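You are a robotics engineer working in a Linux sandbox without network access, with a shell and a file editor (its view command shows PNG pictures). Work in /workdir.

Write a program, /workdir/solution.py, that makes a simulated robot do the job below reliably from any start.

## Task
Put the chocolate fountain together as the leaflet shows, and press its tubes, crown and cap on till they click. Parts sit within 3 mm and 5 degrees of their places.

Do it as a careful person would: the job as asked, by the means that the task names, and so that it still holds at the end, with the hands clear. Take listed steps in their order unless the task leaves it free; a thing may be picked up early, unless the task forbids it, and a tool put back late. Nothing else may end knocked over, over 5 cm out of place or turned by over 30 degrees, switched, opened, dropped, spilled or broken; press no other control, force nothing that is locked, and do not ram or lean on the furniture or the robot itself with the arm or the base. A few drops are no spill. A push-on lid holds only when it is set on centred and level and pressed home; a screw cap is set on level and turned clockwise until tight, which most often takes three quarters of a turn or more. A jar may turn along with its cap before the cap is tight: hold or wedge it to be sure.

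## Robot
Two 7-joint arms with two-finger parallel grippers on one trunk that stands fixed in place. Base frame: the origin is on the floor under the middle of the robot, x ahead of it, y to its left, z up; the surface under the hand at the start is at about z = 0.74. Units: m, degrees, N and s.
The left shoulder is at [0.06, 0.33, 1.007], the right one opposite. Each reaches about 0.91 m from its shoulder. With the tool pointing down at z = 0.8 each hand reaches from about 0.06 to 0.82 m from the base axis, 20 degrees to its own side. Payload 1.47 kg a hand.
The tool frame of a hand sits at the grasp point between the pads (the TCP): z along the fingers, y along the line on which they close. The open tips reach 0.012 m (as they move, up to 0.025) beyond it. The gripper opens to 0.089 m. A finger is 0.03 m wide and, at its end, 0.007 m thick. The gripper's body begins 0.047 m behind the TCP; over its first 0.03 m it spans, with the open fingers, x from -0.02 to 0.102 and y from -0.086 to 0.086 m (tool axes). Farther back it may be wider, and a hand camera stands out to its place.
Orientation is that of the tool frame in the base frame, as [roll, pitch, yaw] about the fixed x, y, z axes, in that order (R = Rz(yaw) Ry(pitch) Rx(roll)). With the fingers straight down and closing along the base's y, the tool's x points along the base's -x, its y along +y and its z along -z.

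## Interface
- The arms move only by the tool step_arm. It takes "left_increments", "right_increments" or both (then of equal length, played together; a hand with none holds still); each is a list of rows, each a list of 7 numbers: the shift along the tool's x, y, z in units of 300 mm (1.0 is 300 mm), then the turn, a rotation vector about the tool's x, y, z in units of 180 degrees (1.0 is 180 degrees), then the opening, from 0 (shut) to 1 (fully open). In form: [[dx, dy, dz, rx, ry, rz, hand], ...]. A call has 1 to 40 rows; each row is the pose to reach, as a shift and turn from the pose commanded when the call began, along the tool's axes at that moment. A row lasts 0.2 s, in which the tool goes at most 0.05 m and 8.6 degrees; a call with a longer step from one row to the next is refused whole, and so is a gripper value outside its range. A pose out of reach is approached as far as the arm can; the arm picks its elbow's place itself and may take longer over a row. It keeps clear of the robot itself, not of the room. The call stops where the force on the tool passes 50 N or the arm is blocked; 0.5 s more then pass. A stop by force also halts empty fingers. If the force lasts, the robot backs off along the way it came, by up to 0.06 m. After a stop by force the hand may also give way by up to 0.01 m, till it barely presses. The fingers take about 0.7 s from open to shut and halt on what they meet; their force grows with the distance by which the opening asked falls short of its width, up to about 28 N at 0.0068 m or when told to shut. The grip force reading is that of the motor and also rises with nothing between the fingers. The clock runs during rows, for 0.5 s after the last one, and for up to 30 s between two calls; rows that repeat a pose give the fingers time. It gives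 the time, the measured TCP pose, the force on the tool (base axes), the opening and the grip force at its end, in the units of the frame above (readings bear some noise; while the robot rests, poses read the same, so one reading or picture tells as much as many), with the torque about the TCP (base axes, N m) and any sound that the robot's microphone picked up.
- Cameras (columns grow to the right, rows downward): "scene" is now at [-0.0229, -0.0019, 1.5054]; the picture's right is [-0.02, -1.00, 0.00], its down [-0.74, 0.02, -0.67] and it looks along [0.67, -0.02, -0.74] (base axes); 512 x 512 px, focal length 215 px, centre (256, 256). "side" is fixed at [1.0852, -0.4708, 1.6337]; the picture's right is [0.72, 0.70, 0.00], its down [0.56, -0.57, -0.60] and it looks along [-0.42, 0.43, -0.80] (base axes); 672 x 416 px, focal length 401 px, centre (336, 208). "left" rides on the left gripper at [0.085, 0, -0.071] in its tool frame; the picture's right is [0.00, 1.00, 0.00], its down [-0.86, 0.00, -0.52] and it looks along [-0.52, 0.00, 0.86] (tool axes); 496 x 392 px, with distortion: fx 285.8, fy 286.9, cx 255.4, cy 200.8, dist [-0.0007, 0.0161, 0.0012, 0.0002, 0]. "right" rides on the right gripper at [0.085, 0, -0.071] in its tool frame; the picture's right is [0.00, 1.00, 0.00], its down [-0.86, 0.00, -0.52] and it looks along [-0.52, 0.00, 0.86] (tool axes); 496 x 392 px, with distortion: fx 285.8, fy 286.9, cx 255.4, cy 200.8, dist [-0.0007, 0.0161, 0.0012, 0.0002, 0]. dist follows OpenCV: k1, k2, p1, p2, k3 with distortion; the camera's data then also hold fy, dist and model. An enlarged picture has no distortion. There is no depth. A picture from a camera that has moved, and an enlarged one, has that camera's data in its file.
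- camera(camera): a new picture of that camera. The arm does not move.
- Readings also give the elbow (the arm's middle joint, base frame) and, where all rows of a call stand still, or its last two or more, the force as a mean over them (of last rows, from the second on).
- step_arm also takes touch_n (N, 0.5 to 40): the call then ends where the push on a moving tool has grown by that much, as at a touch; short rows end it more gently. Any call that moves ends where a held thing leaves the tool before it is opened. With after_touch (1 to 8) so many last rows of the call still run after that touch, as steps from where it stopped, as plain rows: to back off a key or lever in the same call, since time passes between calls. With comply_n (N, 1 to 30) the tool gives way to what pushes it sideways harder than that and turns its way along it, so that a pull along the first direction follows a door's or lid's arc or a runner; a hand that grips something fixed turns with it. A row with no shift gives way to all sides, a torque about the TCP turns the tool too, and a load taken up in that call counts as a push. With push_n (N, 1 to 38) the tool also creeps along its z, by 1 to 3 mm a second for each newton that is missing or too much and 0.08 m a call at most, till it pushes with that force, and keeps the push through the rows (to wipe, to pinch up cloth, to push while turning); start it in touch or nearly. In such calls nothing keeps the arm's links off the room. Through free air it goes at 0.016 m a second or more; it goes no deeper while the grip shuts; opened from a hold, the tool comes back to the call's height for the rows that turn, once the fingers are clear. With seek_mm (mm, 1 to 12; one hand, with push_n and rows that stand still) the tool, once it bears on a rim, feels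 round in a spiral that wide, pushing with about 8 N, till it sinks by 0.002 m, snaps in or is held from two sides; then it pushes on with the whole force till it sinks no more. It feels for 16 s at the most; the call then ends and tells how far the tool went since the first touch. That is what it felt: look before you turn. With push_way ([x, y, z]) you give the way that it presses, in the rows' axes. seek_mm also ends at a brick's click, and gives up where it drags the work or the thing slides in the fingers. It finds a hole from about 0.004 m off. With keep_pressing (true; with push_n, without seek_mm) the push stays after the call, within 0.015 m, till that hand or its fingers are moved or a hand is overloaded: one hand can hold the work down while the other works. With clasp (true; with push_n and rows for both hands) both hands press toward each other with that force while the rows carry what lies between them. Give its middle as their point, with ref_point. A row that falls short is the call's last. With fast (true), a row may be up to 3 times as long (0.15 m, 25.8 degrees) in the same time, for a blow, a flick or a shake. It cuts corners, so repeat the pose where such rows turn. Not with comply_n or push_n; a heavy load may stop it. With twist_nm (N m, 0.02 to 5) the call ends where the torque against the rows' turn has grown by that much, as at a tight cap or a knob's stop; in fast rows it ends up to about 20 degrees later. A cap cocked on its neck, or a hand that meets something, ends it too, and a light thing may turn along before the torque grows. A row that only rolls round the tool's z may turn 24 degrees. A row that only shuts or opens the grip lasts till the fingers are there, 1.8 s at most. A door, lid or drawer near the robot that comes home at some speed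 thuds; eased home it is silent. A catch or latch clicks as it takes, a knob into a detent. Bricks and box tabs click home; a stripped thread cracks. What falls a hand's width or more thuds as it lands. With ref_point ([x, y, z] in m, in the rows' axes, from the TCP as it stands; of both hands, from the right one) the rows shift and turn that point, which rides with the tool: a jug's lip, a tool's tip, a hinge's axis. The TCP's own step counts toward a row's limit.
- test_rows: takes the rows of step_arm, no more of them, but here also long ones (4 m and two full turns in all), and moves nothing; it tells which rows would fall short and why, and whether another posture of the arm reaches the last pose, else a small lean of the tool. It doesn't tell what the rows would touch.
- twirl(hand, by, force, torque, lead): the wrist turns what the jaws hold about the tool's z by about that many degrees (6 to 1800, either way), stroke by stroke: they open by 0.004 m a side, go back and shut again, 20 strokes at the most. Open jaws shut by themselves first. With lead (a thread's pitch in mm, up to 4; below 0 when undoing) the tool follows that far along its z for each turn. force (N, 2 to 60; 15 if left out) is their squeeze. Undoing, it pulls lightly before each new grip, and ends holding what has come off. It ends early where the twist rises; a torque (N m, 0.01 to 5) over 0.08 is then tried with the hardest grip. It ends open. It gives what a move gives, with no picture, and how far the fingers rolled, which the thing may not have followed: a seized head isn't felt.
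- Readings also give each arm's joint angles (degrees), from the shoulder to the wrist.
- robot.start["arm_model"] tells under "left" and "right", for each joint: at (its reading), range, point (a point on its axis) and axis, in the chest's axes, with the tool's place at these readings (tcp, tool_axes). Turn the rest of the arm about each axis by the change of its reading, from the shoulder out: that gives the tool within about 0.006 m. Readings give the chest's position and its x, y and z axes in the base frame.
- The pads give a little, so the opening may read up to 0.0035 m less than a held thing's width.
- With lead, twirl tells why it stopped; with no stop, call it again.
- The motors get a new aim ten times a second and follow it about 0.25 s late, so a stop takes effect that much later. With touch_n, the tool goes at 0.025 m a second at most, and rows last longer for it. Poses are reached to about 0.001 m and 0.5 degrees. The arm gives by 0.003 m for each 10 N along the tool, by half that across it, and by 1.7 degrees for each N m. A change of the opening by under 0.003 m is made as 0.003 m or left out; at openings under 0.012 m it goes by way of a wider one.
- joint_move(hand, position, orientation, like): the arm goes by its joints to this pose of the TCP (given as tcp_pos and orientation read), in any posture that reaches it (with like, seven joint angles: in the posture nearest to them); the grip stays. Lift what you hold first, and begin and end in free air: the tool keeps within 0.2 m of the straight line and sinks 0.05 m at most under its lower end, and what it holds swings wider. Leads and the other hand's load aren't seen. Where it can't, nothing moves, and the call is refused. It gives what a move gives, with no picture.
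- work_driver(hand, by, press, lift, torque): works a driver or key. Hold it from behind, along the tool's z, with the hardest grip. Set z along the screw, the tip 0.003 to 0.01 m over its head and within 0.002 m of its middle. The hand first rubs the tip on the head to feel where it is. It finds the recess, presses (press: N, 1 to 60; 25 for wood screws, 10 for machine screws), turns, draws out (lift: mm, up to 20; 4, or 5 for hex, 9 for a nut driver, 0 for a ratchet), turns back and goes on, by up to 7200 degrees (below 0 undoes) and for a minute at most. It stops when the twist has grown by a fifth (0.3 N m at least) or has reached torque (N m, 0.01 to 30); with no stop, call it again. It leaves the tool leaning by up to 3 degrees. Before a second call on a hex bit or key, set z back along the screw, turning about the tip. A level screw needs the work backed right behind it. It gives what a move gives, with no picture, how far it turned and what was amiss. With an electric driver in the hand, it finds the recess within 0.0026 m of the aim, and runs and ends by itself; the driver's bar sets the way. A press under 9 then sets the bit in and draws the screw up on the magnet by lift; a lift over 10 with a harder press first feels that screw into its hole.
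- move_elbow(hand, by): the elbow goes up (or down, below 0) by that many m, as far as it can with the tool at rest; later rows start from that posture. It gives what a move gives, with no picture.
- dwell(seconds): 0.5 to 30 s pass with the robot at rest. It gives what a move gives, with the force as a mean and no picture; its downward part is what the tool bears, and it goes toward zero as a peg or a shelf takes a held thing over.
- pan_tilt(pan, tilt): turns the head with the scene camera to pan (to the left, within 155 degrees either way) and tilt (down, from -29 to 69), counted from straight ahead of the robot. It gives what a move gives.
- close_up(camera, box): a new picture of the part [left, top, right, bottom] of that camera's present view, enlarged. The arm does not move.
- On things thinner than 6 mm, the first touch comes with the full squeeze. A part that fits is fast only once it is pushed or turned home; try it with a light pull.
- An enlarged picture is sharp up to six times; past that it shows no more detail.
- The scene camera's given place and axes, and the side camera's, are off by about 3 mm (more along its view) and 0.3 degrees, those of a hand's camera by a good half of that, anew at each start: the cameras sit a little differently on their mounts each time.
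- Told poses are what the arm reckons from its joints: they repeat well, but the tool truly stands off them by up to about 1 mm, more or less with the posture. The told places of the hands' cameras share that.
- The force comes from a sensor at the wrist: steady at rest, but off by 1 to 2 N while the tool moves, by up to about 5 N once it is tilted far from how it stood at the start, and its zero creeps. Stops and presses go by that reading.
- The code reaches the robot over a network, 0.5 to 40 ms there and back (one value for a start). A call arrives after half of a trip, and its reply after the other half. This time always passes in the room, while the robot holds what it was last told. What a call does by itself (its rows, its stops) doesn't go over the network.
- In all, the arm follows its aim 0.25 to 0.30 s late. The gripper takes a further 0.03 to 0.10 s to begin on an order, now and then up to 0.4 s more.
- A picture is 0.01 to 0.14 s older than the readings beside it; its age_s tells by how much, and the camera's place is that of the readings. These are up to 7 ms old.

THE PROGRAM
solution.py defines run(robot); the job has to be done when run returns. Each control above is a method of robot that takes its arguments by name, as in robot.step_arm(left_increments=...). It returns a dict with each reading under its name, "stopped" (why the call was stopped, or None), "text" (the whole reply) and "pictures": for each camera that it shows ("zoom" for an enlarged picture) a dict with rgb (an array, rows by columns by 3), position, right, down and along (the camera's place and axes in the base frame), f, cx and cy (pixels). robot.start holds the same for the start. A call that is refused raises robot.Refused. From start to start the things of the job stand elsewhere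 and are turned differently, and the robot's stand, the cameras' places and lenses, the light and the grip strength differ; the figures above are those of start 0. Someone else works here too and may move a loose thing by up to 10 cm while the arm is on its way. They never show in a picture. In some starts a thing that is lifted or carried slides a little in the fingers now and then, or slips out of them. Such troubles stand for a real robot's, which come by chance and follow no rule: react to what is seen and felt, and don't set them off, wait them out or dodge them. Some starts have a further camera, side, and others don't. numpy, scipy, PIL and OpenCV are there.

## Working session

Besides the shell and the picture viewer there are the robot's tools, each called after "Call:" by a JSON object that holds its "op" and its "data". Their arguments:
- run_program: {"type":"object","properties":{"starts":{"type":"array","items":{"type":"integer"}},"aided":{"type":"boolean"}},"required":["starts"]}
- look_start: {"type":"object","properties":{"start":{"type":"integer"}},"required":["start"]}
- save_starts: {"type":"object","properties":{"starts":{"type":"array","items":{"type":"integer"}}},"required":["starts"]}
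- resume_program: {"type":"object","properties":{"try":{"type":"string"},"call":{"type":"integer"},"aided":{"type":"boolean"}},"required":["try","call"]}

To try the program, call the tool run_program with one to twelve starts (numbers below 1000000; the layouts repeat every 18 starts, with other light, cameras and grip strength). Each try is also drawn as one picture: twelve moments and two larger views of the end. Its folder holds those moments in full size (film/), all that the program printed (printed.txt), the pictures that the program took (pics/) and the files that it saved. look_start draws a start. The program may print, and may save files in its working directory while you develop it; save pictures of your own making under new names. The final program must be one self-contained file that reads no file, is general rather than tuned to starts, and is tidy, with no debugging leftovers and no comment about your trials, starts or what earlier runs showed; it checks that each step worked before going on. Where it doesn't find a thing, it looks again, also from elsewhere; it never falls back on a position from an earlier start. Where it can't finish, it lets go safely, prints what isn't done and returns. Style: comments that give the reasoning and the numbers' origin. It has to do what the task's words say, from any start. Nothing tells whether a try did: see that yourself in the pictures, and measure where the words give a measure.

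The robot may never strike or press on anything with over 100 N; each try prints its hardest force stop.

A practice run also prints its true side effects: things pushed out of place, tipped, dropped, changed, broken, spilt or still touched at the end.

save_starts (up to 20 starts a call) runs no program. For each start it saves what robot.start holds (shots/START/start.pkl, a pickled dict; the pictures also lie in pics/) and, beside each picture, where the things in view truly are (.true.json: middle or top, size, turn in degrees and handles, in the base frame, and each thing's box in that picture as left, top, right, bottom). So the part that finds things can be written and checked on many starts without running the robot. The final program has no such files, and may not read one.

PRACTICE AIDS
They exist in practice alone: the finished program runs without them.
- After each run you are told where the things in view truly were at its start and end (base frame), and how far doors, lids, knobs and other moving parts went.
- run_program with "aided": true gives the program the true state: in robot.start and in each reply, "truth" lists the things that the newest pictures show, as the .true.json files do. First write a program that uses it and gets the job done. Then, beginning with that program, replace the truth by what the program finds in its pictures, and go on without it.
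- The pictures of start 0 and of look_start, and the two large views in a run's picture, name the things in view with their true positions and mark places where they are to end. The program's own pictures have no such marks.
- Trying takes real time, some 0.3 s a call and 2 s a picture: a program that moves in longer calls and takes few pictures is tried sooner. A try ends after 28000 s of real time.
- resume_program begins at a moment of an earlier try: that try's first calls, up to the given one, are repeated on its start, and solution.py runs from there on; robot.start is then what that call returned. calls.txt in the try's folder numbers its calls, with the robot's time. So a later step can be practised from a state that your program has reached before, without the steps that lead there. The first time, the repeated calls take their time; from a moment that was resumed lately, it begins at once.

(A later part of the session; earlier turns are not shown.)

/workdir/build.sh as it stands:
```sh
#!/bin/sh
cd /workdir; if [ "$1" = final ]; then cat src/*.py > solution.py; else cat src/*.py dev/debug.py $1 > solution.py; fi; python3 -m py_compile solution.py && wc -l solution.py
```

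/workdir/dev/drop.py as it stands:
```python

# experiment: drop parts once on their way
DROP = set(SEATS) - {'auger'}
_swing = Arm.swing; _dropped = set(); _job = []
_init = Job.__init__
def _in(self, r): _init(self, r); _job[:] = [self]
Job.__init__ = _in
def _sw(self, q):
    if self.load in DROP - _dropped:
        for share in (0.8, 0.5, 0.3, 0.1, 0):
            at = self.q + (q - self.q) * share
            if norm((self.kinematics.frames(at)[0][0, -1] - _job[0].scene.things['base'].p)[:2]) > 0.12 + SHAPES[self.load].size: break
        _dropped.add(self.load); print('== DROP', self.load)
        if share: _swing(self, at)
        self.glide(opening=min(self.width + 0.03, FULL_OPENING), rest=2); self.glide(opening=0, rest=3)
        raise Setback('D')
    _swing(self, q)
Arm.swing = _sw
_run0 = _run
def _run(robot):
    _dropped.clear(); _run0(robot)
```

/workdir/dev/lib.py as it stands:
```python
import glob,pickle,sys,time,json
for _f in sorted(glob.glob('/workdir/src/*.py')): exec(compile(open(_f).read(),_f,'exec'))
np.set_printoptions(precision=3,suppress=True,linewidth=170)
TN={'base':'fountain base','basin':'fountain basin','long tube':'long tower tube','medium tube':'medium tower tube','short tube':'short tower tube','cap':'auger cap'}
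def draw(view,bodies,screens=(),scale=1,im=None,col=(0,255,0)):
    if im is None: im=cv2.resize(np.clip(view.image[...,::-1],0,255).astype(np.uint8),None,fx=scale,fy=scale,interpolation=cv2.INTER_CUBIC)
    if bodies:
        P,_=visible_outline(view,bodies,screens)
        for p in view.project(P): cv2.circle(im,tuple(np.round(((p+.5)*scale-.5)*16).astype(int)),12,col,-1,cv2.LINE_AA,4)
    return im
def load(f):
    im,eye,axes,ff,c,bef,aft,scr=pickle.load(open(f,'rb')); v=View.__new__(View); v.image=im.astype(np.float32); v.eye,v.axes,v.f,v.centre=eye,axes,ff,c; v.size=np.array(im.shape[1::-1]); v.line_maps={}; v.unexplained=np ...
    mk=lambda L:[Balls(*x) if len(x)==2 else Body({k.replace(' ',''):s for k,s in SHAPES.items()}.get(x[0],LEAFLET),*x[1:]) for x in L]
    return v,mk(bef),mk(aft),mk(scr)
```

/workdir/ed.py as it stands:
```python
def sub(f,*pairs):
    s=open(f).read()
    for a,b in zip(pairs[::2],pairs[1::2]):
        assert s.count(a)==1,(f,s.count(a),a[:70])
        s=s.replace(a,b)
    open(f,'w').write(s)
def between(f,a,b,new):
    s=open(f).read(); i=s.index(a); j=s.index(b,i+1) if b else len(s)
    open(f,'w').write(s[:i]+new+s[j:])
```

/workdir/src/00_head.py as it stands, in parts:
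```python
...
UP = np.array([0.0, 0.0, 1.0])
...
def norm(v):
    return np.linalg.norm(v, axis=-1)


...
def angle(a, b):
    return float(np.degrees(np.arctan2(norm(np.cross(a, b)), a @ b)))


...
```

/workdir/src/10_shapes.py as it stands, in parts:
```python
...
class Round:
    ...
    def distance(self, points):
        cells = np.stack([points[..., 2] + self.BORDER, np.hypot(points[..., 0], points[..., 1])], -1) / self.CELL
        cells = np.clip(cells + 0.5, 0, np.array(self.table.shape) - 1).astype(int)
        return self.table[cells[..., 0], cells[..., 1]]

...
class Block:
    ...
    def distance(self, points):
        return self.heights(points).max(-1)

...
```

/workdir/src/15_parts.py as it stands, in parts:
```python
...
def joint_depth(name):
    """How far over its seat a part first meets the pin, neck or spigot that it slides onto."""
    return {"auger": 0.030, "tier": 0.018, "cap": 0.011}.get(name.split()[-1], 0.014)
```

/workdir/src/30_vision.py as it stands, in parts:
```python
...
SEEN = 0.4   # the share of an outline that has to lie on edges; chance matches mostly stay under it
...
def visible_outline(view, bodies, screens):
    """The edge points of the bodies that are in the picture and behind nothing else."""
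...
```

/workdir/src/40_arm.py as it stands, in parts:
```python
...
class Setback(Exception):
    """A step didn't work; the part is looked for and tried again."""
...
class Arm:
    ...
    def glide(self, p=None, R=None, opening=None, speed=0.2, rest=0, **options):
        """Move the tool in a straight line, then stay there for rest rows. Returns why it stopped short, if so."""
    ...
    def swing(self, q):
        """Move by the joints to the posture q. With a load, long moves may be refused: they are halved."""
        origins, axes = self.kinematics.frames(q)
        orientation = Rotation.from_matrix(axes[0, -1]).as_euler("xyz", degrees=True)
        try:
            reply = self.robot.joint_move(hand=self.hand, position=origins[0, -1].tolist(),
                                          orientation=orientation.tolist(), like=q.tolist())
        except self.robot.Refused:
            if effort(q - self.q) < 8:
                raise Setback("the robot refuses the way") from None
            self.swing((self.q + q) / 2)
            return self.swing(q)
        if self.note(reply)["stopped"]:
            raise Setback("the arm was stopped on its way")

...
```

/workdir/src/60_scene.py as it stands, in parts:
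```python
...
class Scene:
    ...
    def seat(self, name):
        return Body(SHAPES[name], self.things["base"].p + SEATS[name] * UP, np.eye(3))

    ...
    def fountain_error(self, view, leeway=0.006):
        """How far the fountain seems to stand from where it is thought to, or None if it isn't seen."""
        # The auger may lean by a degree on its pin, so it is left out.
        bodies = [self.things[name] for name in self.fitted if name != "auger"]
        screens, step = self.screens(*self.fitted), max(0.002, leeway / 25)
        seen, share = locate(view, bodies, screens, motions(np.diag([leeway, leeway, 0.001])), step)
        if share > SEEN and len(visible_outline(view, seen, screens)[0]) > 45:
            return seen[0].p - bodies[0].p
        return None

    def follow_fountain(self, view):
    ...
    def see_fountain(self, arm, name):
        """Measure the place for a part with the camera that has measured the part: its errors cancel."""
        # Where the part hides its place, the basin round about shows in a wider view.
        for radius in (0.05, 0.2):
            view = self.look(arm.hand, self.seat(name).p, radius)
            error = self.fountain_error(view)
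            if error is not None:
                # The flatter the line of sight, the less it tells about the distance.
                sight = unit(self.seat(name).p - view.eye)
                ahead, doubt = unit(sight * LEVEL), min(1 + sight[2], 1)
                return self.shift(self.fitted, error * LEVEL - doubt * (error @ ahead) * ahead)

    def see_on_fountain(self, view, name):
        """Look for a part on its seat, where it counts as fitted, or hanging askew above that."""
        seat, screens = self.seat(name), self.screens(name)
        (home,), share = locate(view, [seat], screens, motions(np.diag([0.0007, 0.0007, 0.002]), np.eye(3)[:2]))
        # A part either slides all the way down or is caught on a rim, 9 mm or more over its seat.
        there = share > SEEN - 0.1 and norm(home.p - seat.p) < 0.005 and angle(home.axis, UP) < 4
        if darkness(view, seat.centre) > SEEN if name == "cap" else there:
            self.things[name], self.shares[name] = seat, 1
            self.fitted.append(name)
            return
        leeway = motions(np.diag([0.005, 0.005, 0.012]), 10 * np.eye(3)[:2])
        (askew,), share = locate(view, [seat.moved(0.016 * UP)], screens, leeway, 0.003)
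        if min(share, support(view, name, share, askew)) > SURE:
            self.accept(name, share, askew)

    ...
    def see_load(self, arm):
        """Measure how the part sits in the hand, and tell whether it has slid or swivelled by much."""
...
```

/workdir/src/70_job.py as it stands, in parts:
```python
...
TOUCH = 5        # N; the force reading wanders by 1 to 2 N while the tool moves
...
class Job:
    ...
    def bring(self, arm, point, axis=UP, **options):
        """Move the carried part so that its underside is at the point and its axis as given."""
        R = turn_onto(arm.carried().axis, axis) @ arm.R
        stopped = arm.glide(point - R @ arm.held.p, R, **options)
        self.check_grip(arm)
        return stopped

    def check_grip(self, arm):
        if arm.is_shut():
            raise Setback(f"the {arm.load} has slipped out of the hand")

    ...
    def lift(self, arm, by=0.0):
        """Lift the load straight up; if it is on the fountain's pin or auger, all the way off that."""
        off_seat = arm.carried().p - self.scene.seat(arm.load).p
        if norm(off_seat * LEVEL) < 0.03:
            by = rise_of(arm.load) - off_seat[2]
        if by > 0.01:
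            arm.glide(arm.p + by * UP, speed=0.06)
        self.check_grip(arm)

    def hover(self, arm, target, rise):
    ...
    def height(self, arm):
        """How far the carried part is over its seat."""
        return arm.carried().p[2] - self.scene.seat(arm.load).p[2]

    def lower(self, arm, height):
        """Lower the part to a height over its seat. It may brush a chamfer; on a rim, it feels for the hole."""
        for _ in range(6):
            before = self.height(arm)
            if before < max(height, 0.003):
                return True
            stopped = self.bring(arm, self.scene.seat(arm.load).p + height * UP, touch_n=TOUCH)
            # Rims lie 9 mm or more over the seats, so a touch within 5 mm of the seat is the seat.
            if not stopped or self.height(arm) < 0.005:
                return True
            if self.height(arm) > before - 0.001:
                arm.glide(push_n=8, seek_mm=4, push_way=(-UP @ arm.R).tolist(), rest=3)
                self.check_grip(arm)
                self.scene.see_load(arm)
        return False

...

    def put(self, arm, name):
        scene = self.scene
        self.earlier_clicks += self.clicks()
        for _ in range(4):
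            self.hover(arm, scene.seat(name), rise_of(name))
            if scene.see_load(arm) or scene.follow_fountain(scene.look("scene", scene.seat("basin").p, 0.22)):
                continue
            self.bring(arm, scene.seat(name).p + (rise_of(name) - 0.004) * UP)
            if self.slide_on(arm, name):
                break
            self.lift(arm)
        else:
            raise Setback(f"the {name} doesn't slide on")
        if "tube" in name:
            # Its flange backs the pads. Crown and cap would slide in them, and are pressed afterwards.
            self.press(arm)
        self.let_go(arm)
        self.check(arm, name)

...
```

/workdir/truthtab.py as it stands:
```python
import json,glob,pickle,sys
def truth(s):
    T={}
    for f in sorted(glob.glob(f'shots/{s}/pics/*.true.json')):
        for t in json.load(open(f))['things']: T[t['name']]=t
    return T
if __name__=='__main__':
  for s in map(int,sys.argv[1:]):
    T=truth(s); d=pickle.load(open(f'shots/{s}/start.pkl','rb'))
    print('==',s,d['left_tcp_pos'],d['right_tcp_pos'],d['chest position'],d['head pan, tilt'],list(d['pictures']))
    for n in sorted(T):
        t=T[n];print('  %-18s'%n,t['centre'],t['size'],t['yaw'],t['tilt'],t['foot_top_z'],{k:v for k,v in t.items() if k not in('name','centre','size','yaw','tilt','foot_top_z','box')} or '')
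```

```bash
cd /workdir && ls -d runs/007* runs/008* runs/018* runs/019* runs/025* runs/027* | tr '\n' ' ' > /tmp/l.txt; export OMP_NUM_THREADS=1 OPENBLAS_NUM_THREADS=1; (timeout 570 python3 t_survey.py runs/007* runs/027* > /tmp/a.txt 2>&1 &  timeout 570 python3 t_survey.py runs/008* runs/025* > /tmp/b.txt 2>&1; wait); cat /tmp/a.txt /tmp/b.txt
```

```text
108 35s 64/89 88/89 88/73 92/75 89/74 122/51 75/65 78/61 70/65 71/67 69/81 69/68
109 33s 72/94 87/93 93/72 91/76 90/74 131/47 69/75 68/73 76/77 68/69 72/84 72/55
110 31s 74/89 85/89 95/71 94/75 74/77 136/38 72/84 79/67 76/67 76/64 74/86 72/45
111 34s 73/90 88/91 93/71 91/71 92/69 122/42 67/75 77/60 78/69 75/60 87/83 74/45
112 40s 76/95 90/92 89/77 86/75 89/76 153/41 82/78 76/72 71/79 68/70 75/80 77/40
113 35s 65/94 87/92 89/76 89/77 82/78 121/50 73/84 74/73 69/76 63/79 70/88 69/63
114 34s 73/95 87/94 92/80 89/78 82/83 139/43 71/83 72/82 62/73 74/77 73/87 71/42
115 34s 71/90 86/92 87/71 88/74 86/73 117/38 76/80 71/69 75/71 54/65 67/79 73/52
116 32s 66/91 89/93 94/71 93/72 91/71 120/45 70/84 61/74 69/67 78/69 74/80 76/42
216 35s 81/91 87/89 87/73 94/74 90/72 138/44 80/79 81/56 72/62 74/62 78/81 65/55 BAD long tube [6. 2. 0.]
217 35s 71/89 89/86 90/64 91/67 85/67 147/32 81/78 68/61 79/63 75/61 79/73 67/47
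218 35s 78/90 83/90 94/69 92/72 73/72 132/27 71/84 77/60 72/53 64/62 73/78 71/41
219 47s 68/90 86/89 90/81 90/75 87/75 136/47 87/76 75/66 73/72 74/66 85/85 63/61
220 36s 69/88 86/91 90/69 92/71 87/71 129/39 78/77 70/72 73/69 67/69 75/78 65/35
221 38s 65/90 85/90 84/72 85/72 87/74 120/45 73/77 72/68 73/73 63/67 73/86 60/45
117 33s 58/87 89/88 92/75 87/74 88/70 119/60 72/76 72/66 77/65 65/72 72/80 67/66
118 31s 75/91 90/93 91/77 90/74 89/70 126/45 73/78 76/72 71/69 72/66 73/80 72/50
119 33s 73/92 84/92 89/74 89/73 90/74 129/43 86/83 80/66 57/68 73/72 75/82 81/65
120 31s 75/90 90/92 94/68 94/71 68/75 122/52 70/74 48/73 70/67 67/66 74/80 68/44
121 31s 67/88 89/90 94/72 94/75 94/72 146/45 79/78 78/86 82/83 71/69 77/85 74/42
122 32s 71/92 92/93 94/72 93/75 91/72 127/49 76/82 73/72 57/67 67/66 74/85 71/36
123 31s 77/91 90/91 92/69 92/71 92/69 119/41 75/81 77/66 57/66 73/58 77/77 75/53
124 30s 83/89 89/96 92/73 93/74 92/75 137/37 71/81 80/65 82/72 71/72 74/86 72/46 BAD medium tube [5. 1. 0.] BAD short tube [8. 3. 0.] BAD crown [ 5. -2.  1.]
125 32s 67/90 87/91 91/73 91/79 88/73 133/41 72/71 73/73 69/74 73/68 76/82 69/55
204 37s 66/87 87/87 91/75 86/71 82/77 138/43 84/76 72/77 66/58 74/72 72/78 69/37
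206 37s 68/93 89/91 90/74 90/76 86/73 123/48 82/83 56/78 70/74 71/74 73/80 74/54
208 39s 83/93 89/92 91/77 92/77 91/72 143/47 87/82 76/76 76/64 68/61 78/80 64/63 BAD crown [ 6. -3.  1.]
210 40s 75/89 89/89 90/73 93/78 68/79 129/59 87/75 46/76 69/69 69/64 76/83 66/41
211 42s 64/92 87/85 91/69 87/69 90/68 143/46 78/82 78/83 73/80 66/67 72/80 78/46
212 44s 66/86 90/90 92/66 91/69 88/67 120/41 78/75 71/67 56/65 68/59 73/76 66/29
213 37s 75/91 91/93 94/71 95/72 92/70 124/44 73/81 75/66 59/65 68/61 77/79 73/52
```

```bash
cd /workdir && cat > e_.py <<'EOF'
from ed import *
sub('src/60_scene.py','''        if share > SEEN and len(visible_outline(view, seen, screens)[0]) > 45:
            return seen[0].p - bodies[0].p
        return None
''','''        return seen[0].p - bodies[0].p if share > SEEN else None
''','''                # The flatter the line of sight, the less it tells about the distance.
''','''                # A line of sight flatter than 10 degrees tells the distance no better than it was known.
''','min(1 + sight[2], 1)','0.5 * (angle(sight, UP) < 100)',
'norm(home.p - seat.p) < 0.005','norm(home.centre - seat.centre) < 0.005')
between('src/70_job.py','    def lower(','    def put(','''    def lower(self, arm, height, touch_n=TOUCH, speed=0.025):
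        """Lower the part to a height over its seat. It may brush a chamfer; on a rim, it feels for the hole."""
        for _ in range(6):
            before = self.height(arm)
            if before < max(height, 0.003):
                return True
            stopped = self.bring(arm, self.scene.seat(arm.load).p + height * UP, touch_n=touch_n, speed=speed)
            # Rims lie 9 mm or more over the seats, so a touch within 5 mm of the seat is the seat.
            if not stopped or self.height(arm) < 0.005:
                return True
            if self.height(arm) > before - 0.001:
                arm.glide(push_n=touch_n + 1, seek_mm=4, push_way=(-UP @ arm.R).tolist(), rest=3)
                self.check_grip(arm)
                if self.scene.see_load(arm):
                    break
        return False

    def slide_on(self, arm, name):
        """Lower the part to 20 mm over its joint, measure both sides of that, and lower it home."""
        depth = joint_depth(name)
        if not self.lower(arm, depth + 0.02):
            return False
        self.scene.see_load(arm)
        self.scene.see_fountain(arm, name)
        # The arm ignores changes under 1 mm, so it is centred in the course of longer steps down.
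        # The last one is gentle, as 5 N on its rim can swivel a tier between the pads.
        return (self.lower(arm, depth + 0.012) and self.lower(arm, depth + 0.004)
                and self.lower(arm, -0.004, touch_n=3, speed=0.008))

''')
EOF
python3 e_.py; ./build.sh
```

```text
1833 solution.py
```

Call:
{"op": "run_program", "data": {"starts": [217,222,223,224,225,226,227,228]}}

```text
start 217: the program ran to its end; ended at 701 s after 466 calls; force stops 0; side effects: none; picture: runs/029_start217/film.png
truly, at the start (base frame, m): fountain base middle [0.538, -0.014, 0.802], turned -180.0 degrees; fountain basin middle [0.6, 0.2, 0.758], turned -90.0 degrees; auger middle [0.737, -0.208, 0.873], turned -107.0 degrees; large tier middle [0.523, -0.2, 0.759], turned -74.0 degrees; medium tier middle [0.502, -0.516, 0.757], turned -122.0 degrees; small tier middle [0.809, -0.344, 0.756], turned -58.0 degrees; long tower tube middle [0.693, 0.03, 0.768], turned 76.0 degrees; medium tower tube middle [0.76, 0.251, 0.766], turned -166.0 degrees; short tower tube middle [0.737, 0.391, 0.762], turned -159.0 degrees; crown middle [0.785, -0.505, 0.756], turned -114.0 degrees; auger cap middle [0.682, -0.048, 0.749], turned 99.0 degrees
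truly, at the end (base frame, m): fountain base middle [0.538, -0.014, 0.802], turned -180.0 degrees; fountain basin middle [0.539, -0.014, 0.838], turned -110.0 degrees; auger middle [0.538, -0.014, 0.944], turned -47.0 degrees; large tier middle [0.539, -0.015, 0.877], turned -54.0 degrees; medium tier middle [0.539, -0.014, 0.937], turned -62.0 degrees; small tier middle [0.538, -0.014, 0.986], turned -68.0 degrees; long tower tube middle [0.539, -0.014, 0.87], turned -135.0 degrees; medium tower tube middle [0.539, -0.014, 0.934], turned 72.0 degrees; short tower tube middle [0.539, -0.014, 0.987], turned 60.0 degrees; crown middle [0.539, -0.014, 1.021], turned -73.0 degrees; auger cap middle [0.538, -0.014, 1.053], turned 43.0 degrees
t 701 cpu 164 clicks 5 seeks 2 !! set_down the cap sits badly in the hand; The fountain is together.

start 222: the program ran to its end; ended at 682 s after 424 calls; force stops 0; side effects: none; picture: runs/029_start222/film.png
truly, at the start (base frame, m): fountain base middle [0.565, 0.079, 0.802], turned -91.0 degrees; fountain basin middle [0.462, 0.346, 0.758], turned -179.0 degrees; auger middle [0.628, -0.098, 0.873], turned -107.0 degrees; large tier middle [0.373, -0.055, 0.759], turned 65.0 degrees; medium tier middle [0.593, -0.238, 0.757], turned 72.0 degrees; small tier middle [0.841, -0.181, 0.756], turned -31.0 degrees; long tower tube middle [0.723, 0.092, 0.768], turned 150.0 degrees; medium tower tube middle [0.635, 0.368, 0.766], turned -68.0 degrees; short tower tube middle [0.615, 0.259, 0.762], turned -143.0 degrees; crown middle [0.667, -0.38, 0.756], turned -123.0 degrees; auger cap middle [0.437, 0.127, 0.749], turned -67.0 degrees; auger stand middle [0.628, -0.098, 0.766], turned -107.0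 degrees
truly, at the end (base frame, m): fountain base middle [0.565, 0.079, 0.802], turned -91.0 degrees; fountain basin middle [0.565, 0.079, 0.838], turned 151.0 degrees; auger middle [0.566, 0.079, 0.944], turned -78.0 degrees; large tier middle [0.565, 0.079, 0.877], turned 115.0 degrees; medium tier middle [0.564, 0.079, 0.937], turned 122.0 degrees; small tier middle [0.565, 0.079, 0.986], turned -21.0 degrees; long tower tube middle [0.565, 0.079, 0.87], turned -103.0 degrees; medium tower tube middle [0.565, 0.079, 0.934], turned -149.0 degrees; short tower tube middle [0.565, 0.079, 0.987], turned 84.0 degrees; crown middle [0.565, 0.079, 1.021], turned -63.0 degrees; auger cap middle [0.566, 0.079, 1.053], turned -163.0 degrees
t 682 cpu 174 clicks 5 seeks 1 The fountain is together.

start 223: the program ran to its end; ended at 590 s after 426 calls; force stops 0; side effects: none; picture: runs/029_start223/film.png
truly, at the start (base frame, m): fountain base middle [0.422, 0.047, 0.802], turned 89.0 degrees; fountain basin middle [0.537, 0.282, 0.758], turned 83.0 degrees; auger middle [0.598, -0.125, 0.873], turned -127.0 degrees; large tier middle [0.347, -0.244, 0.759], turned 176.0 degrees; medium tier middle [0.437, -0.436, 0.757], turned -114.0 degrees; small tier middle [0.762, -0.094, 0.756], turned 68.0 degrees; long tower tube middle [0.613, 0.055, 0.768], turned 154.0 degrees; medium tower tube middle [0.719, 0.174, 0.766], turned 7.0 degrees; short tower tube middle [0.738, 0.379, 0.762], turned 59.0 degrees; crown middle [0.712, -0.405, 0.756], turned -68.0 degrees; auger cap middle [0.508, -0.098, 0.749], turned 16.0 degrees; auger stand middle [0.598, -0.125, 0.766], turned -127.0 degrees
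truly, at the end (base frame, m): fountain base middle [0.422, 0.047, 0.802], turned 89.0 degrees; fountain basin middle [0.422, 0.048, 0.838], turned 22.0 degrees; auger middle [0.422, 0.048, 0.944], turned -104.0 degrees; large tier middle [0.422, 0.049, 0.877], turned 96.0 degrees; medium tier middle [0.422, 0.048, 0.937], turned -74.0 degrees; small tier middle [0.422, 0.048, 0.986], turned 128.0 degrees; long tower tube middle [0.422, 0.048, 0.87], turned -177.0 degrees; medium tower tube middle [0.422, 0.048, 0.934], turned 68.0 degrees; short tower tube middle [0.422, 0.048, 0.987], turned 90.0 degrees; crown middle [0.422, 0.048, 1.021], turned -8.0 degrees; auger cap middle [0.422, 0.048, 1.053], turned -90.0 degrees
t 590 cpu 97 clicks 5 seeks 0 !! pick the long tube isn't seen in the hand; The fountain is together.

start 224: the program ran to its end; ended at 537 s after 408 calls; force stops 0; side effects: none; picture: runs/029_start224/film.png
truly, at the start (base frame, m): fountain base middle [0.514, 0.071, 0.802], turned 173.0 degrees; fountain basin middle [0.518, 0.308, 0.758], turned 166.0 degrees; auger middle [0.725, -0.083, 0.873], turned -66.0 degrees; large tier middle [0.531, -0.131, 0.759], turned 15.0 degrees; medium tier middle [0.539, -0.322, 0.757], turned -89.0 degrees; small tier middle [0.884, -0.172, 0.756], turned -22.0 degrees; long tower tube middle [0.696, 0.15, 0.768], turned -84.0 degrees; medium tower tube middle [0.852, -0.026, 0.766], turned 106.0 degrees; short tower tube middle [0.693, 0.034, 0.762], turned -60.0 degrees; crown middle [0.694, -0.31, 0.756], turned 10.0 degrees; auger cap middle [0.677, 0.237, 0.749], turned -161.0 degrees
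truly, at the end (base frame, m): fountain base middle [0.514, 0.071, 0.802], turned 173.0 degrees; fountain basin middle [0.515, 0.07, 0.838], turned 125.0 degrees; auger middle [0.514, 0.07, 0.944], turned -9.0 degrees; large tier middle [0.515, 0.07, 0.877], turned 55.0 degrees; medium tier middle [0.515, 0.07, 0.937], turned -89.0 degrees; small tier middle [0.515, 0.07, 0.986], turned -52.0 degrees; long tower tube middle [0.515, 0.07, 0.87], turned -120.0 degrees; medium tower tube middle [0.515, 0.07, 0.934], turned -91.0 degrees; short tower tube middle [0.515, 0.07, 0.987], turned -163.0 degrees; crown middle [0.515, 0.07, 1.021], turned 61.0 degrees; auger cap middle [0.514, 0.07, 1.053], turned 70.0 degrees
t 537 cpu 80 clicks 5 seeks 0 !! pick the crown has slipped out of the hand; The fountain is together.

start 225: the program ran to its end; ended at 638 s after 433 calls; force stops 0; side effects: none; picture: runs/029_start225/film.png
truly, at the start (base frame, m): fountain base middle [0.688, -0.09, 0.802], turned 98.0 degrees; fountain basin middle [0.508, 0.22, 0.758], turned -170.0 degrees; auger middle [0.728, -0.265, 0.873], turned -86.0 degrees; large tier middle [0.336, -0.166, 0.759], turned -142.0 degrees; medium tier middle [0.35, -0.446, 0.757], turned -161.0 degrees; small tier middle [0.826, -0.557, 0.756], turned -9.0 degrees; long tower tube middle [0.474, 0.035, 0.768], turned 168.0 degrees; medium tower tube middle [0.511, -0.125, 0.766], turned -135.0 degrees; short tower tube middle [0.73, 0.286, 0.762], turned -92.0 degrees; crown middle [0.584, -0.433, 0.756], turned 31.0 degrees; auger cap middle [0.636, 0.027, 0.749], turned -91.0 degrees
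truly, at the end (base frame, m): fountain base middle [0.688, -0.09, 0.802], turned 98.0 degrees; fountain basin middle [0.688, -0.091, 0.838], turned 150.0 degrees; auger middle [0.688, -0.09, 0.944], turned -79.0 degrees; large tier middle [0.688, -0.091, 0.877], turned -82.0 degrees; medium tier middle [0.688, -0.091, 0.937], turned -61.0 degrees; small tier middle [0.688, -0.092, 0.986], turned 12.0 degrees; long tower tube middle [0.688, -0.091, 0.87], turned -169.0 degrees; medium tower tube middle [0.688, -0.091, 0.934], turned 159.0 degrees; short tower tube middle [0.688, -0.091, 0.987], turned 66.0 degrees; crown middle [0.688, -0.091, 1.021], turned 91.0 degrees; auger cap middle [0.688, -0.09, 1.053], turned 107.0 degrees
t 638 cpu 116 clicks 5 seeks 2 The fountain is together.

start 226: the program ran to its end; ended at 577 s after 427 calls; force stops 0; side effects: none; picture: runs/029_start226/film.png
truly, at the start (base frame, m): fountain base middle [0.409, 0.061, 0.802], turned -78.0 degrees; fountain basin middle [0.51, 0.291, 0.758], turned 178.0 degrees; auger middle [0.745, -0.138, 0.873], turned -83.0 degrees; large tier middle [0.728, -0.288, 0.759], turned -87.0 degrees; medium tier middle [0.528, -0.292, 0.757], turned -29.0 degrees; small tier middle [0.607, 0.099, 0.756], turned -75.0 degrees; long tower tube middle [0.556, -0.053, 0.768], turned -178.0 degrees; medium tower tube middle [0.682, 0.368, 0.766], turned -109.0 degrees; short tower tube middle [0.751, 0.272, 0.762], turned 43.0 degrees; crown middle [0.711, -0.477, 0.756], turned 68.0 degrees; auger cap middle [0.538, -0.13, 0.749], turned -161.0 degrees
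truly, at the end (base frame, m): fountain base middle [0.409, 0.061, 0.802], turned -78.0 degrees; fountain basin middle [0.409, 0.062, 0.838], turned 118.0 degrees; auger middle [0.409, 0.061, 0.944], turned -90.0 degrees; large tier middle [0.41, 0.062, 0.877], turned 110.0 degrees; medium tier middle [0.41, 0.062, 0.937], turned 18.0 degrees; small tier middle [0.41, 0.062, 0.986], turned -79.0 degrees; long tower tube middle [0.409, 0.062, 0.87], turned -50.0 degrees; medium tower tube middle [0.409, 0.062, 0.934], turned 57.0 degrees; short tower tube middle [0.409, 0.062, 0.987], turned 33.0 degrees; crown middle [0.409, 0.062, 1.021], turned 137.0 degrees; auger cap middle [0.409, 0.061, 1.053], turned -60.0 degrees
t 577 cpu 91 clicks 5 seeks 0 !! pick the medium tier isn't where it was; !! put the medium tier has slipped out of the hand; The fountain is together.

start 227: the program ran to its end; ended at 802 s after 515 calls; force stops 0; side effects: none; picture: runs/029_start227/film.png
truly, at the start (base frame, m): fountain base middle [0.606, 0.114, 0.802], turned -89.0 degrees; fountain basin middle [0.587, 0.451, 0.758], turned 179.0 degrees; auger middle [0.69, -0.088, 0.873], turned -78.0 degrees; large tier middle [0.415, -0.099, 0.759], turned 119.0 degrees; medium tier middle [0.443, -0.303, 0.757], turned -147.0 degrees; small tier middle [0.739, -0.212, 0.756], turned -3.0 degrees; long tower tube middle [0.816, 0.044, 0.768], turned 25.0 degrees; medium tower tube middle [0.775, 0.288, 0.766], turned 103.0 degrees; short tower tube middle [0.685, 0.266, 0.762], turned -55.0 degrees; crown middle [0.605, -0.331, 0.756], turned 36.0 degrees; auger cap middle [0.49, 0.112, 0.749], turned -140.0 degrees; auger stand middle [0.69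, -0.088, 0.766], turned -78.0 degrees
truly, at the end (base frame, m): fountain base middle [0.606, 0.114, 0.802], turned -89.0 degrees; fountain basin middle [0.605, 0.114, 0.838], turned 140.0 degrees; auger middle [0.606, 0.114, 0.944], turned -33.0 degrees; large tier middle [0.605, 0.114, 0.877], turned 159.0 degrees; medium tier middle [0.605, 0.115, 0.937], turned -177.0 degrees; small tier middle [0.605, 0.114, 0.986], turned -6.0 degrees; long tower tube middle [0.605, 0.114, 0.87], turned 175.0 degrees; medium tower tube middle [0.605, 0.114, 0.934], turned -49.0 degrees; short tower tube middle [0.605, 0.114, 0.987], turned -84.0 degrees; crown middle [0.605, 0.114, 1.021], turned 56.0 degrees; auger cap middle [0.606, 0.114, 1.053], turned -106.0 degrees
t 802 cpu 202 clicks 5 seeks 0 !! put the arm was stopped on its way; The fountain is together.

start 228: the program ran to its end; ended at 612 s after 424 calls; force stops 0; side effects: none; picture: runs/029_start228/film.png
truly, at the start (base frame, m): fountain base middle [0.64, -0.1, 0.802], turned -90.0 degrees; fountain basin middle [0.508, 0.147, 0.758], turned -75.0 degrees; auger middle [0.711, -0.252, 0.873], turned -74.0 degrees; large tier middle [0.502, -0.319, 0.759], turned 176.0 degrees; medium tier middle [0.492, -0.541, 0.757], turned -169.0 degrees; small tier middle [0.85, -0.28, 0.756], turned 11.0 degrees; long tower tube middle [0.782, -0.106, 0.768], turned -101.0 degrees; medium tower tube middle [0.733, 0.083, 0.766], turned -53.0 degrees; short tower tube middle [0.769, 0.238, 0.762], turned 9.0 degrees; crown middle [0.636, -0.535, 0.756], turned 150.0 degrees; auger cap middle [0.489, -0.078, 0.749], turned 128.0 degrees
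truly, at the end (base frame, m): fountain base middle [0.64, -0.1, 0.802], turned -90.0 degrees; fountain basin middle [0.64, -0.101, 0.838], turned -105.0 degrees; auger middle [0.64, -0.1, 0.944], turned -54.0 degrees; large tier middle [0.64, -0.101, 0.877], turned -145.0 degrees; medium tier middle [0.64, -0.101, 0.937], turned -100.0 degrees; small tier middle [0.64, -0.101, 0.986], turned 51.0 degrees; long tower tube middle [0.64, -0.101, 0.87], turned -141.0 degrees; medium tower tube middle [0.64, -0.101, 0.934], turned -170.0 degrees; short tower tube middle [0.64, -0.101, 0.987], turned -2.0 degrees; crown middle [0.64, -0.101, 1.021], turned 169.0 degrees; auger cap middle [0.64, -0.1, 1.053], turned -90.0 degrees
t 612 cpu 128 clicks 5 seeks 0 The fountain is together.
```

```bash
cd /workdir && grep -n -B14 -A14 'SETBACK' runs/029_start227/log.txt | cut -c1-420 | head -70
```

```text
247- 306.1   v88 measure shorttube share 0.65 n 247 shift [1.5 1.4 -0.9] turn 0.1
248- 307.4 #189 joint l dq 2  p [767.6 230.3 876.1] F [-0.3 0.2 0.1] w 56.4 [12 58 4 47 -22 75 124] 
249- 310.4 #190 step_ l [-0.2 -0.3 60.0] {'touch_n': 5} p [773.6 247.4 819.3] F [-0.2 0.1 0.2] w 56.4  
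250- 310.4   v89 measure mediumtube share 0.69 n 174 shift [0.8 0.4 0.2] turn 0.1
251- 312.4 #192 step_ l [0.1 1.1 28.4] {'touch_n': 5} p [777.6 256.1 792.4] F [-0.2 0.1 0.2] w 56.4  
252- 313.4 #193 step_ l [-0.2 0.2 11.8] {'touch_n': 5} p [779.2 259.2 780.7] F [-0.2 0.5 0.5] w 56.4  
253- 315.0 #194 step_ l [0.0 0.0 0.0]  p [778.9 258.8 780.4] F [-0.1 0.4 0.3] w 43.2  
254- 317.0 #195 step_ l [20.2 13.3 -76.3]  p [778.9 258.8 860.8] F [0.0 0.2 -0.9] w 43.2  
255- 317.0   v90 match mediumtube share 0.76 n 215 shift [0.0 -0.3 -0.7] turn 0.4
256- 317.0   v91 match mediumtube share 0.77 n 219 shift [0.0 -0.2 -0.7] turn 0.6
257- 317.0   v92 match mediumtube share 0.35 n 218 shift [-0.5 -0.3 1.8] turn 0.7
258- 317.0   v93 match mediumtube share 0.36 n 223 shift [-0.8 -0.5 3.4] turn 0.7
259- 317.0 == put medium tube
260- 319.0 #197 joint l dq 2  p [802.2 181.2 1020.1] F [0.1 0.3 0.4] w 0.0 [-2 49 22 46 -6 65 102] heard: thud | stopped (left hand): the held thing left the tool; the commanded pose is now the measured one
261: 319.0 !! SETBACK in put the arm was stopped on its way
262- 320.4 #198 step_ l [0.0 0.0 0.0]  p [802.2 181.7 1019.3] F [-0.1 0.2 -0.1] w 0.0  
263- 320.4 == let_go
264- 321.6 #199 step_ l [0.0 0.0 0.0]  p [802.2 181.6 1019.3] F [-0.1 0.2 0.1] w 12.0  
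265- 323.3 #200 step_ l [0.0 0.0 -100.0]  p [770.9 207.3 1110.3] F [0.2 -0.1 0.3] w 12.0  
266- 323.3 == look_around
267- 324.8 #201 joint l dq 2  p [665.3 331.7 1176.1] F [0.4 0.2 -0.6] w 12.0 [-14 16 17 68 -3 80 101] 
268- 326.8 #202 joint l dq 1  p [508.2 440.6 1194.9] F [0.0 0.1 0.1] w 12.0 [-22 -11 9 95 -1 82 101] 
269- 328.1 #203 joint l dq 0  p [332.8 486.5 1154.9] F [-0.1 0.3 0.0] w 12.0 [-30 -38 0 122 0 85 101] 
270- 328.1   v0 fountain_error base share 0.84 n 525 shift [-0.2 -0.8 -0.8] turn 0.0
271- 328.1   v0 see_on_fountain mediumtube share 0.09 n 269 shift [0.0 0.7 0.6] turn 1.0
272- 328.1   v0 see_on_fountain mediumtube share 0.17 n 247 shift [-9.0 8.3 -18.2] turn 19.8
273- 328.1   v0 survey mediumtier share 0.90 n 208 shift [0.6 -0.4 -0.6] turn 0.2
274- 328.1   v0 survey smalltier share 0.92 n 195 shift [1.5 -0.4 -0.4] turn 0.2
275- 328.1   v0 survey stand share 0.58 n 129 shift [1.0 0.1 -0.5] turn 0.3
```

```bash
cd /workdir && grep -n -B16 -A12 'SETBACK' runs/029_start217/log.txt | cut -c1-220 | head -50; echo; grep -n -B8 -A3 'SETBACK' runs/029_start223/log.txt | cut -c1-220; echo;  grep -n -B10 -A3 'slipped' runs/029_start226/log.txt | cut -c1-220
```

```text
485- 596.9 #382 step_ r [0.0 0.0 0.0]  p [538.8 -14.0 1160.6] F [0.0 -0.5 -0.5] w 30.1  
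486- 598.5 #383 joint r dq 2  p [721.5 -94.4 1110.5] F [0.3 0.0 -0.5] w 30.1 [15 31 -4 60 26 69 -97] 
487- 599.6 #384 joint r dq 2  p [687.3 -119.9 851.1] F [0.7 -0.9 -0.5] w 30.1 [5 43 4 81 41 60 -108] 
488- 599.6   v166 measure cap share 0.70 n 157 shift [-3.1 0.8 -1.6] turn 5.6
489- 599.6   v167 measure stand share 0.23 n 38 shift [-3.9 7.8 -0.2] turn 0.1
490- 601.8 #387 joint r dq 2  p [691.2 -117.6 851.2] F [0.5 -0.5 -0.7] w 30.1 [1 47 10 74 34 64 -107] 
491- 604.8 #388 step_ r [-0.3 -0.1 60.2] {'touch_n': 5} p [684.9 -82.1 802.6] F [0.6 -0.7 -0.7] w 30.1  
492- 604.8   v168 measure cap share 0.68 n 118 shift [0.1 0.6 -2.6] turn 0.1
493- 604.8   v169 measure cap share 0.74 n 149 shift [-0.0 0.2 -2.5] turn 0.0
494- 607.6 #390 step_ r [0.3 1.0 28.9] {'touch_n': 5} p [683.4 -64.3 780.1] F [0.3 -0.6 -0.6] w 30.1  
495- 608.6 #391 step_ r [-0.2 -0.2 12.2] {'touch_n': 5} p [682.8 -56.6 770.8] F [0.7 -0.7 -0.1] w 30.1  
496- 610.4 #392 step_ r [0.0 0.0 0.0]  p [682.5 -56.8 770.4] F [0.5 -0.7 -0.5] w 18.0  
497- 612.3 #393 step_ r [48.8 -0.0 -63.4]  p [682.3 -57.3 850.4] F [0.4 -0.7 -1.2] w 18.0  
498- 612.3   v170 match cap share 0.57 n 111 shift [-0.3 -0.2 -3.5] turn 0.3
499- 612.3   v171 match cap share 0.69 n 132 shift [-0.7 -0.6 2.4] turn 12.3
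500- 612.3 == set_down
501: 612.3 !! SETBACK in set_down the cap sits badly in the hand
502- 613.8 #395 step_ r [0.0 0.0 0.0]  p [682.2 -57.1 849.9] F [0.5 -0.6 -0.8] w 18.0  
503- 613.8 == put_back
504- 613.8 == set_down
505- 615.5 #396 joint r dq 1  p [645.0 -250.9 948.3] F [0.3 -0.4 -0.7] w 18.0 [-1 19 1 100 31 57 -133] 
506- 617.5 #397 joint r dq 2  p [428.0 -221.2 849.5] F [0.5 -1.1 -0.8] w 18.0 [-3 13 5 123 27 73 -149] 
507- 621.5 #398 step_ r [-52.1 -1.1 68.5] {'touch_n': 3} p [427.1 -221.5 770.9] F [0.6 -1.3 0.1] w 18.0  stopped in row 3 (right hand): the force on the tool changed by as much as was asked; the commanded pose now lies o
508- 621.5 == let_go
509- 623.5 #399 step_ r [0.0 0.0 0.0]  p [426.0 -221.5 771.1] F [0.5 -1.1 -0.6] w 30.1  
510- 625.0 #400 step_ r [-0.0 0.0 -100.0]  p [469.2 -265.2 850.6] F [0.4 -1.0 -0.7] w 30.1  
511- 625.0 == look_around
512- 626.5 #401 joint r dq 4  p [445.9 -399.1 1015.8] F [0.4 -0.6 -0.4] w 30.1 [-15 -9 -1 118 11 81 -150] 
513- 627.9 #402 joint r dq 3  p [332.4 -488.1 1154.6] F [0.1 -0.1 -0.7] w 30.1 [-27 -38 -2 122 -1 85 -149] 

127- 143.0 #99 step_ r [-0.2 -0.3 12.5] {'touch_n': 5} p [642.8 35.6 781.9] F [0.2 0.1 0.4] w 62.4  
128- 144.3 #100 step_ r [0.0 0.0 0.0]  p [642.9 35.7 782.4] F [-0.2 0.0 0.3] w 49.3  
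129- 145.6 #101 step_ r [31.3 27.2 -68.4]  p [643.3 35.2 831.8] F [0.0 0.1 0.6] w 6.4  stopped in row 5 (right hand): the held thing left the tool; the commanded pose is now the measured one
130- 145.6   v52 match longtube share 0.16 n 155 shift [-1.4 1.5 -2.9] turn 0.2
131- 145.6   v53 match longtube share 0.17 n 175 shift [8.5 -6.9 9.6] turn 16.1
132- 145.6   v54 match longtube share 0.21 n 150 shift [4.9 4.1 -13.0] turn 0.6
133- 145.6   v55 match longtube share 0.15 n 149 shift [0.7 1.2 -3.6] turn 0.3
134- 145.6   v56 match longtube share 0.29 n 197 shift [6.4 15.5 -45.1] turn 16.1
135: 145.6 !! SETBACK in pick the long tube isn't seen in the hand
136- 147.6 #103 step_ r [0.0 0.0 0.0]  p [643.2 35.6 831.6] F [-0.1 0.2 0.6] w 0.0  
137- 147.6 == let_go
138- 148.8 #104 step_ r [0.0 0.0 0.0]  p [643.2 35.7 831.6] F [-0.3 0.3 0.5] w 12.0  

281- 308.0 #216 step_ r [-0.8 -0.8 27.0] {'touch_n': 5} p [540.9 -377.7 798.9] F [-0.2 -0.5 -0.5] w 65.1  
282- 309.1 #217 step_ r [-0.1 0.5 11.6] {'touch_n': 5} p [540.3 -369.5 791.2] F [-0.3 -0.9 -0.7] w 65.1  
283- 310.4 #218 step_ r [0.0 0.0 0.0]  p [540.3 -369.7 791.2] F [-0.5 -1.0 -0.6] w 52.9  
284- 312.4 #219 step_ r [-56.6 -0.0 -56.6]  p [540.4 -370.2 871.2] F [0.2 -0.4 -0.9] w 42.4  stopped in row 7 (right hand): the held thing left the tool; the commanded pose is now the measured one
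285- 312.4   v105 match mediumtier share 0.23 n 140 shift [-0.4 0.9 -1.9] turn 0.1
286- 312.4   v106 match mediumtier share 0.37 n 137 shift [-0.7 14.7 -1.4] turn 3.0
287- 312.4   v107 match mediumtier share 0.27 n 164 shift [-0.6 67.0 -5.2] turn 18.3
288- 312.4 == put medium tier
289- 314.7 #221 joint r dq 0  p [613.6 -171.8 1131.6] F [-0.1 -0.1 -0.8] w 0.0 [-3 9 4 91 44 75 63] 
290- 316.0 #222 joint r dq 1  p [423.8 45.7 1129.4] F [-0.1 -0.9 -0.6] w 0.0 [11 13 17 86 43 93 76] 
291: 316.0 !! SETBACK in put the medium tier has slipped out of the hand
292- 317.4 #223 step_ r [0.0 0.0 0.0]  p [424.6 45.3 1129.4] F [0.0 -0.4 -0.6] w 0.0  
293- 317.4 == let_go
294- 318.6 #224 step_ r [0.0 0.0 0.0]  p [424.6 45.3 1129.4] F [0.0 -0.3 -0.5] w 11.9  
```

```bash
cd /workdir && cat > e_.py <<'EOF'
from ed import *
sub('src/70_job.py','''        if by > 0.01:
            arm.glide(arm.p + by * UP, speed=0.06)
        self.check_grip(arm)
''','''        # The move ends early where the load slips; the fingers then need a moment to shut or catch it again.
        if by > 0.01 and arm.glide(arm.p + by * UP, speed=0.06):
            arm.glide(rest=3)
        self.check_grip(arm)
''')
sub('src/40_arm.py','''            raise Setback("the arm was stopped on its way")''','''            raise Setback(f"the arm was stopped on its way ({reply['stopped']})")''')
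EOF
python3 e_.py; ./build.sh dev/drop.py
```

```text
1855 solution.py
```

Call:
{"op": "run_program", "data": {"starts": [216,218,220,221]}}

```text
start 216: the program ran to its end; ended at 850 s after 596 calls; force stops 0; side effects: choc tier was dropped, not set down; choc tier was dropped, not set down; choc tube was dropped, not set down; choc tier was dropped, not set down; choc tube was dropped, not set down; choc tube was dropped, not set down; picture: runs/030_start216/film.png
truly, at the start (base frame, m): fountain base middle [0.497, 0.004, 0.802], turned 86.0 degrees; fountain basin middle [0.547, 0.324, 0.758], turned 26.0 degrees; auger middle [0.776, -0.17, 0.873], turned -127.0 degrees; large tier middle [0.606, -0.182, 0.759], turned -95.0 degrees; medium tier middle [0.449, -0.391, 0.757], turned 136.0 degrees; small tier middle [0.675, -0.34, 0.756], turned -98.0 degrees; long tower tube middle [0.781, 0.412, 0.768], turned 42.0 degrees; medium tower tube middle [0.676, 0.068, 0.766], turned 179.0 degrees; short tower tube middle [0.728, 0.183, 0.762], turned 151.0 degrees; crown middle [0.779, -0.406, 0.756], turned -84.0 degrees; auger cap middle [0.459, -0.106, 0.749], turned 175.0 degrees
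truly, at the end (base frame, m): fountain base middle [0.497, 0.004, 0.802], turned 86.0 degrees; fountain basin middle [0.496, 0.004, 0.838], turned -5.0 degrees; auger middle [0.497, 0.004, 0.944], turned -116.0 degrees; large tier middle [0.496, 0.005, 0.877], turned -115.0 degrees; medium tier middle [0.497, 0.004, 0.937], turned -179.0 degrees; small tier middle [0.629, -0.196, 0.756], turned -146.0 degrees; long tower tube middle [0.496, 0.004, 0.87], turned 80.0 degrees; medium tower tube middle [0.496, 0.004, 0.934], turned 85.0 degrees; short tower tube middle [0.496, 0.004, 0.987], turned -45.0 degrees; crown middle [0.779, -0.406, 0.756], turned -84.0 degrees; auger cap middle [0.353, -0.174, 0.749], turned -149.0 degrees
t 844 cpu 267 clicks 3 seeks 0 !! set_down the short tube sits badly in the hand; !! pick there is no way to take hold of the small tier; !! pick there is no way to take hold of the small tier; !! pick there is no way to take hold of the small tier; !! pick there is no way to take hold of the small tier; !! pick there is no way to take hold of the small tier; Stopped: there is no way to take hold of the small tier.; Not done: small tier, crown, cap.

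start 218: the program ran to its end; ended at 586 s after 378 calls; force stops 0; side effects: choc tier was dropped, not set down; choc basin was dropped, not set down; choc tube was dropped, not set down; picture: runs/030_start218/film.png
truly, at the start (base frame, m): fountain base middle [0.418, 0.179, 0.802], turned 157.0 degrees; fountain basin middle [0.617, 0.456, 0.758], turned -91.0 degrees; auger middle [0.621, -0.124, 0.873], turned -91.0 degrees; large tier middle [0.431, -0.057, 0.759], turned -112.0 degrees; medium tier middle [0.442, -0.249, 0.757], turned -8.0 degrees; small tier middle [0.863, -0.145, 0.756], turned 29.0 degrees; long tower tube middle [0.798, 0.053, 0.768], turned -32.0 degrees; medium tower tube middle [0.593, 0.259, 0.766], turned 33.0 degrees; short tower tube middle [0.716, 0.264, 0.762], turned 151.0 degrees; crown middle [0.571, -0.414, 0.756], turned 127.0 degrees; auger cap middle [0.591, 0.053, 0.749], turned 159.0 degrees; auger stand middle [0.621, -0.124, 0.766], turned -91.0 degrees
truly, at the end (base frame, m): fountain base middle [0.418, 0.179, 0.802], turned 157.0 degrees; fountain basin middle [0.419, 0.179, 0.838], turned -117.0 degrees; auger middle [0.647, 0.192, 0.749], turned 10.0 degrees; large tier middle [0.418, 0.179, 0.887], turned -108.0 degrees; medium tier middle [0.442, -0.249, 0.757], turned -8.0 degrees; small tier middle [0.863, -0.145, 0.756], turned 29.0 degrees; long tower tube middle [0.419, 0.179, 0.87], turned -36.0 degrees; medium tower tube middle [0.505, 0.04, 0.766], turned -9.0 degrees; short tower tube middle [0.716, 0.264, 0.762], turned 151.0 degrees; crown middle [0.571, -0.414, 0.756], turned 127.0 degrees; auger cap middle [0.563, -0.004, 0.749], turned -115.0 degrees
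t 586 cpu 193 clicks 1 seeks 2 !! put the large tier sits badly in the hand; !! pick the large tier has slipped out of the hand; !! pick the large tier has slipped out of the hand; !! put the large tier isn't seen in the hand; !! set_down the arm was stopped on its way (stopped (right hand): the he; !! put_back the arm was stopped on its way (stopped (right hand): the he; Stopped: the arm was stopped on its way (stopped (right hand): the held thing left ; Not done: large tier, medium tube, medium tier, short tube, small tier,

start 220: the program ran to its end; ended at 308 s after 212 calls; force stops 0; side effects: none; picture: runs/030_start220/film.png
truly, at the start (base frame, m): fountain base middle [0.578, 0.032, 0.802], turned -87.0 degrees; fountain basin middle [0.494, 0.346, 0.758], turned 161.0 degrees; auger middle [0.702, -0.123, 0.873], turned -113.0 degrees; large tier middle [0.475, -0.172, 0.759], turned -107.0 degrees; medium tier middle [0.592, -0.363, 0.757], turned 86.0 degrees; small tier middle [0.851, -0.094, 0.756], turned 98.0 degrees; long tower tube middle [0.735, 0.233, 0.768], turned 84.0 degrees; medium tower tube middle [0.802, 0.058, 0.766], turned -44.0 degrees; short tower tube middle [0.673, 0.316, 0.762], turned -131.0 degrees; crown middle [0.623, -0.503, 0.756], turned 21.0 degrees; auger cap middle [0.433, 0.077, 0.749], turned 148.0 degrees
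truly, at the end (base frame, m): fountain base middle [0.578, 0.032, 0.802], turned -87.0 degrees; fountain basin middle [0.577, 0.032, 0.838], turned 126.0 degrees; auger middle [0.577, 0.032, 0.944], turned -73.0 degrees; large tier middle [0.475, -0.172, 0.759], turned -107.0 degrees; medium tier middle [0.592, -0.363, 0.757], turned 86.0 degrees; small tier middle [0.851, -0.094, 0.756], turned 98.0 degrees; long tower tube middle [0.682, 0.073, 0.768], turned 23.0 degrees; medium tower tube middle [0.802, 0.058, 0.766], turned -44.0 degrees; short tower tube middle [0.501, 0.343, 0.762], turned 104.0 degrees; crown middle [0.623, -0.503, 0.756], turned 21.0 degrees; auger cap middle [0.433, 0.077, 0.749], turned 148.0 degrees
t 300 cpu 138 clicks 0 seeks 1 !! put the auger doesn't sit in its place; !! pick there is no way to take hold of the long tube; !! pick there is no way to take hold of the long tube; !! pick there is no way to take hold of the long tube; !! pick there is no way to take hold of the long tube; !! pick there is no way to take hold of the long tube; Stopped: there is no way to take hold of the long tube.; Not done: long tube, large tier, medium tube, medium tier, short tube, small tier,

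start 221: the program ran to its end; ended at 866 s after 513 calls; force stops 0; side effects: choc tube on the floor; choc tube was dropped, not set down; choc tube was dropped, not set down; choc tier was dropped, not set down; picture: runs/030_start221/film.png
truly, at the start (base frame, m): fountain base middle [0.543, 0.058, 0.802], turned -89.0 degrees; fountain basin middle [0.515, 0.285, 0.758], turned 110.0 degrees; auger middle [0.709, -0.112, 0.873], turned -119.0 degrees; large tier middle [0.389, -0.14, 0.759], turned 39.0 degrees; medium tier middle [0.404, -0.354, 0.757], turned 9.0 degrees; small tier middle [0.803, -0.283, 0.756], turned 167.0 degrees; long tower tube middle [0.697, 0.121, 0.768], turned 78.0 degrees; medium tower tube middle [0.72, -0.001, 0.766], turned -20.0 degrees; short tower tube middle [0.747, 0.311, 0.762], turned -3.0 degrees; crown middle [0.599, -0.147, 0.756], turned 100.0 degrees; auger cap middle [0.685, 0.192, 0.749], turned 96.0 degrees; auger stand middle [0.709, -0.112, 0.766], turned -119.0 degrees
truly, at the end (base frame, m): fountain base middle [0.543, 0.058, 0.802], turned -89.0 degrees; fountain basin middle [0.543, 0.059, 0.838], turned 80.0 degrees; auger middle [0.543, 0.058, 0.944], turned -69.0 degrees; large tier middle [0.542, 0.059, 0.877], turned 0.0 degrees; medium tier middle [0.404, -0.354, 0.757], turned 9.0 degrees; small tier middle [0.803, -0.283, 0.756], turned 167.0 degrees; long tower tube middle [0.543, 0.059, 0.87], turned -107.0 degrees; medium tower tube middle [0.838, 0.176, 0.026], turned 174.0 degrees; short tower tube middle [0.747, 0.311, 0.762], turned -3.0 degrees; crown middle [0.599, -0.146, 0.756], turned 100.0 degrees; auger cap middle [0.643, 0.252, 0.749], turned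 -7.0 degrees
t 866 cpu 419 clicks 1 seeks 1 !! pick the long tube isn't where it was; !! pick the large tier has slipped out of the hand; !! pick the medium tube isn't to be seen; !! pick the medium tube isn't to be seen; !! pick the medium tube isn't to be seen; !! pick the medium tube isn't to be seen; !! pick the medium tube isn't to be seen; Stopped: the medium tube isn't to be seen.; Not done: medium tube, medium tier, short tube, small tier, crown, cap.
```

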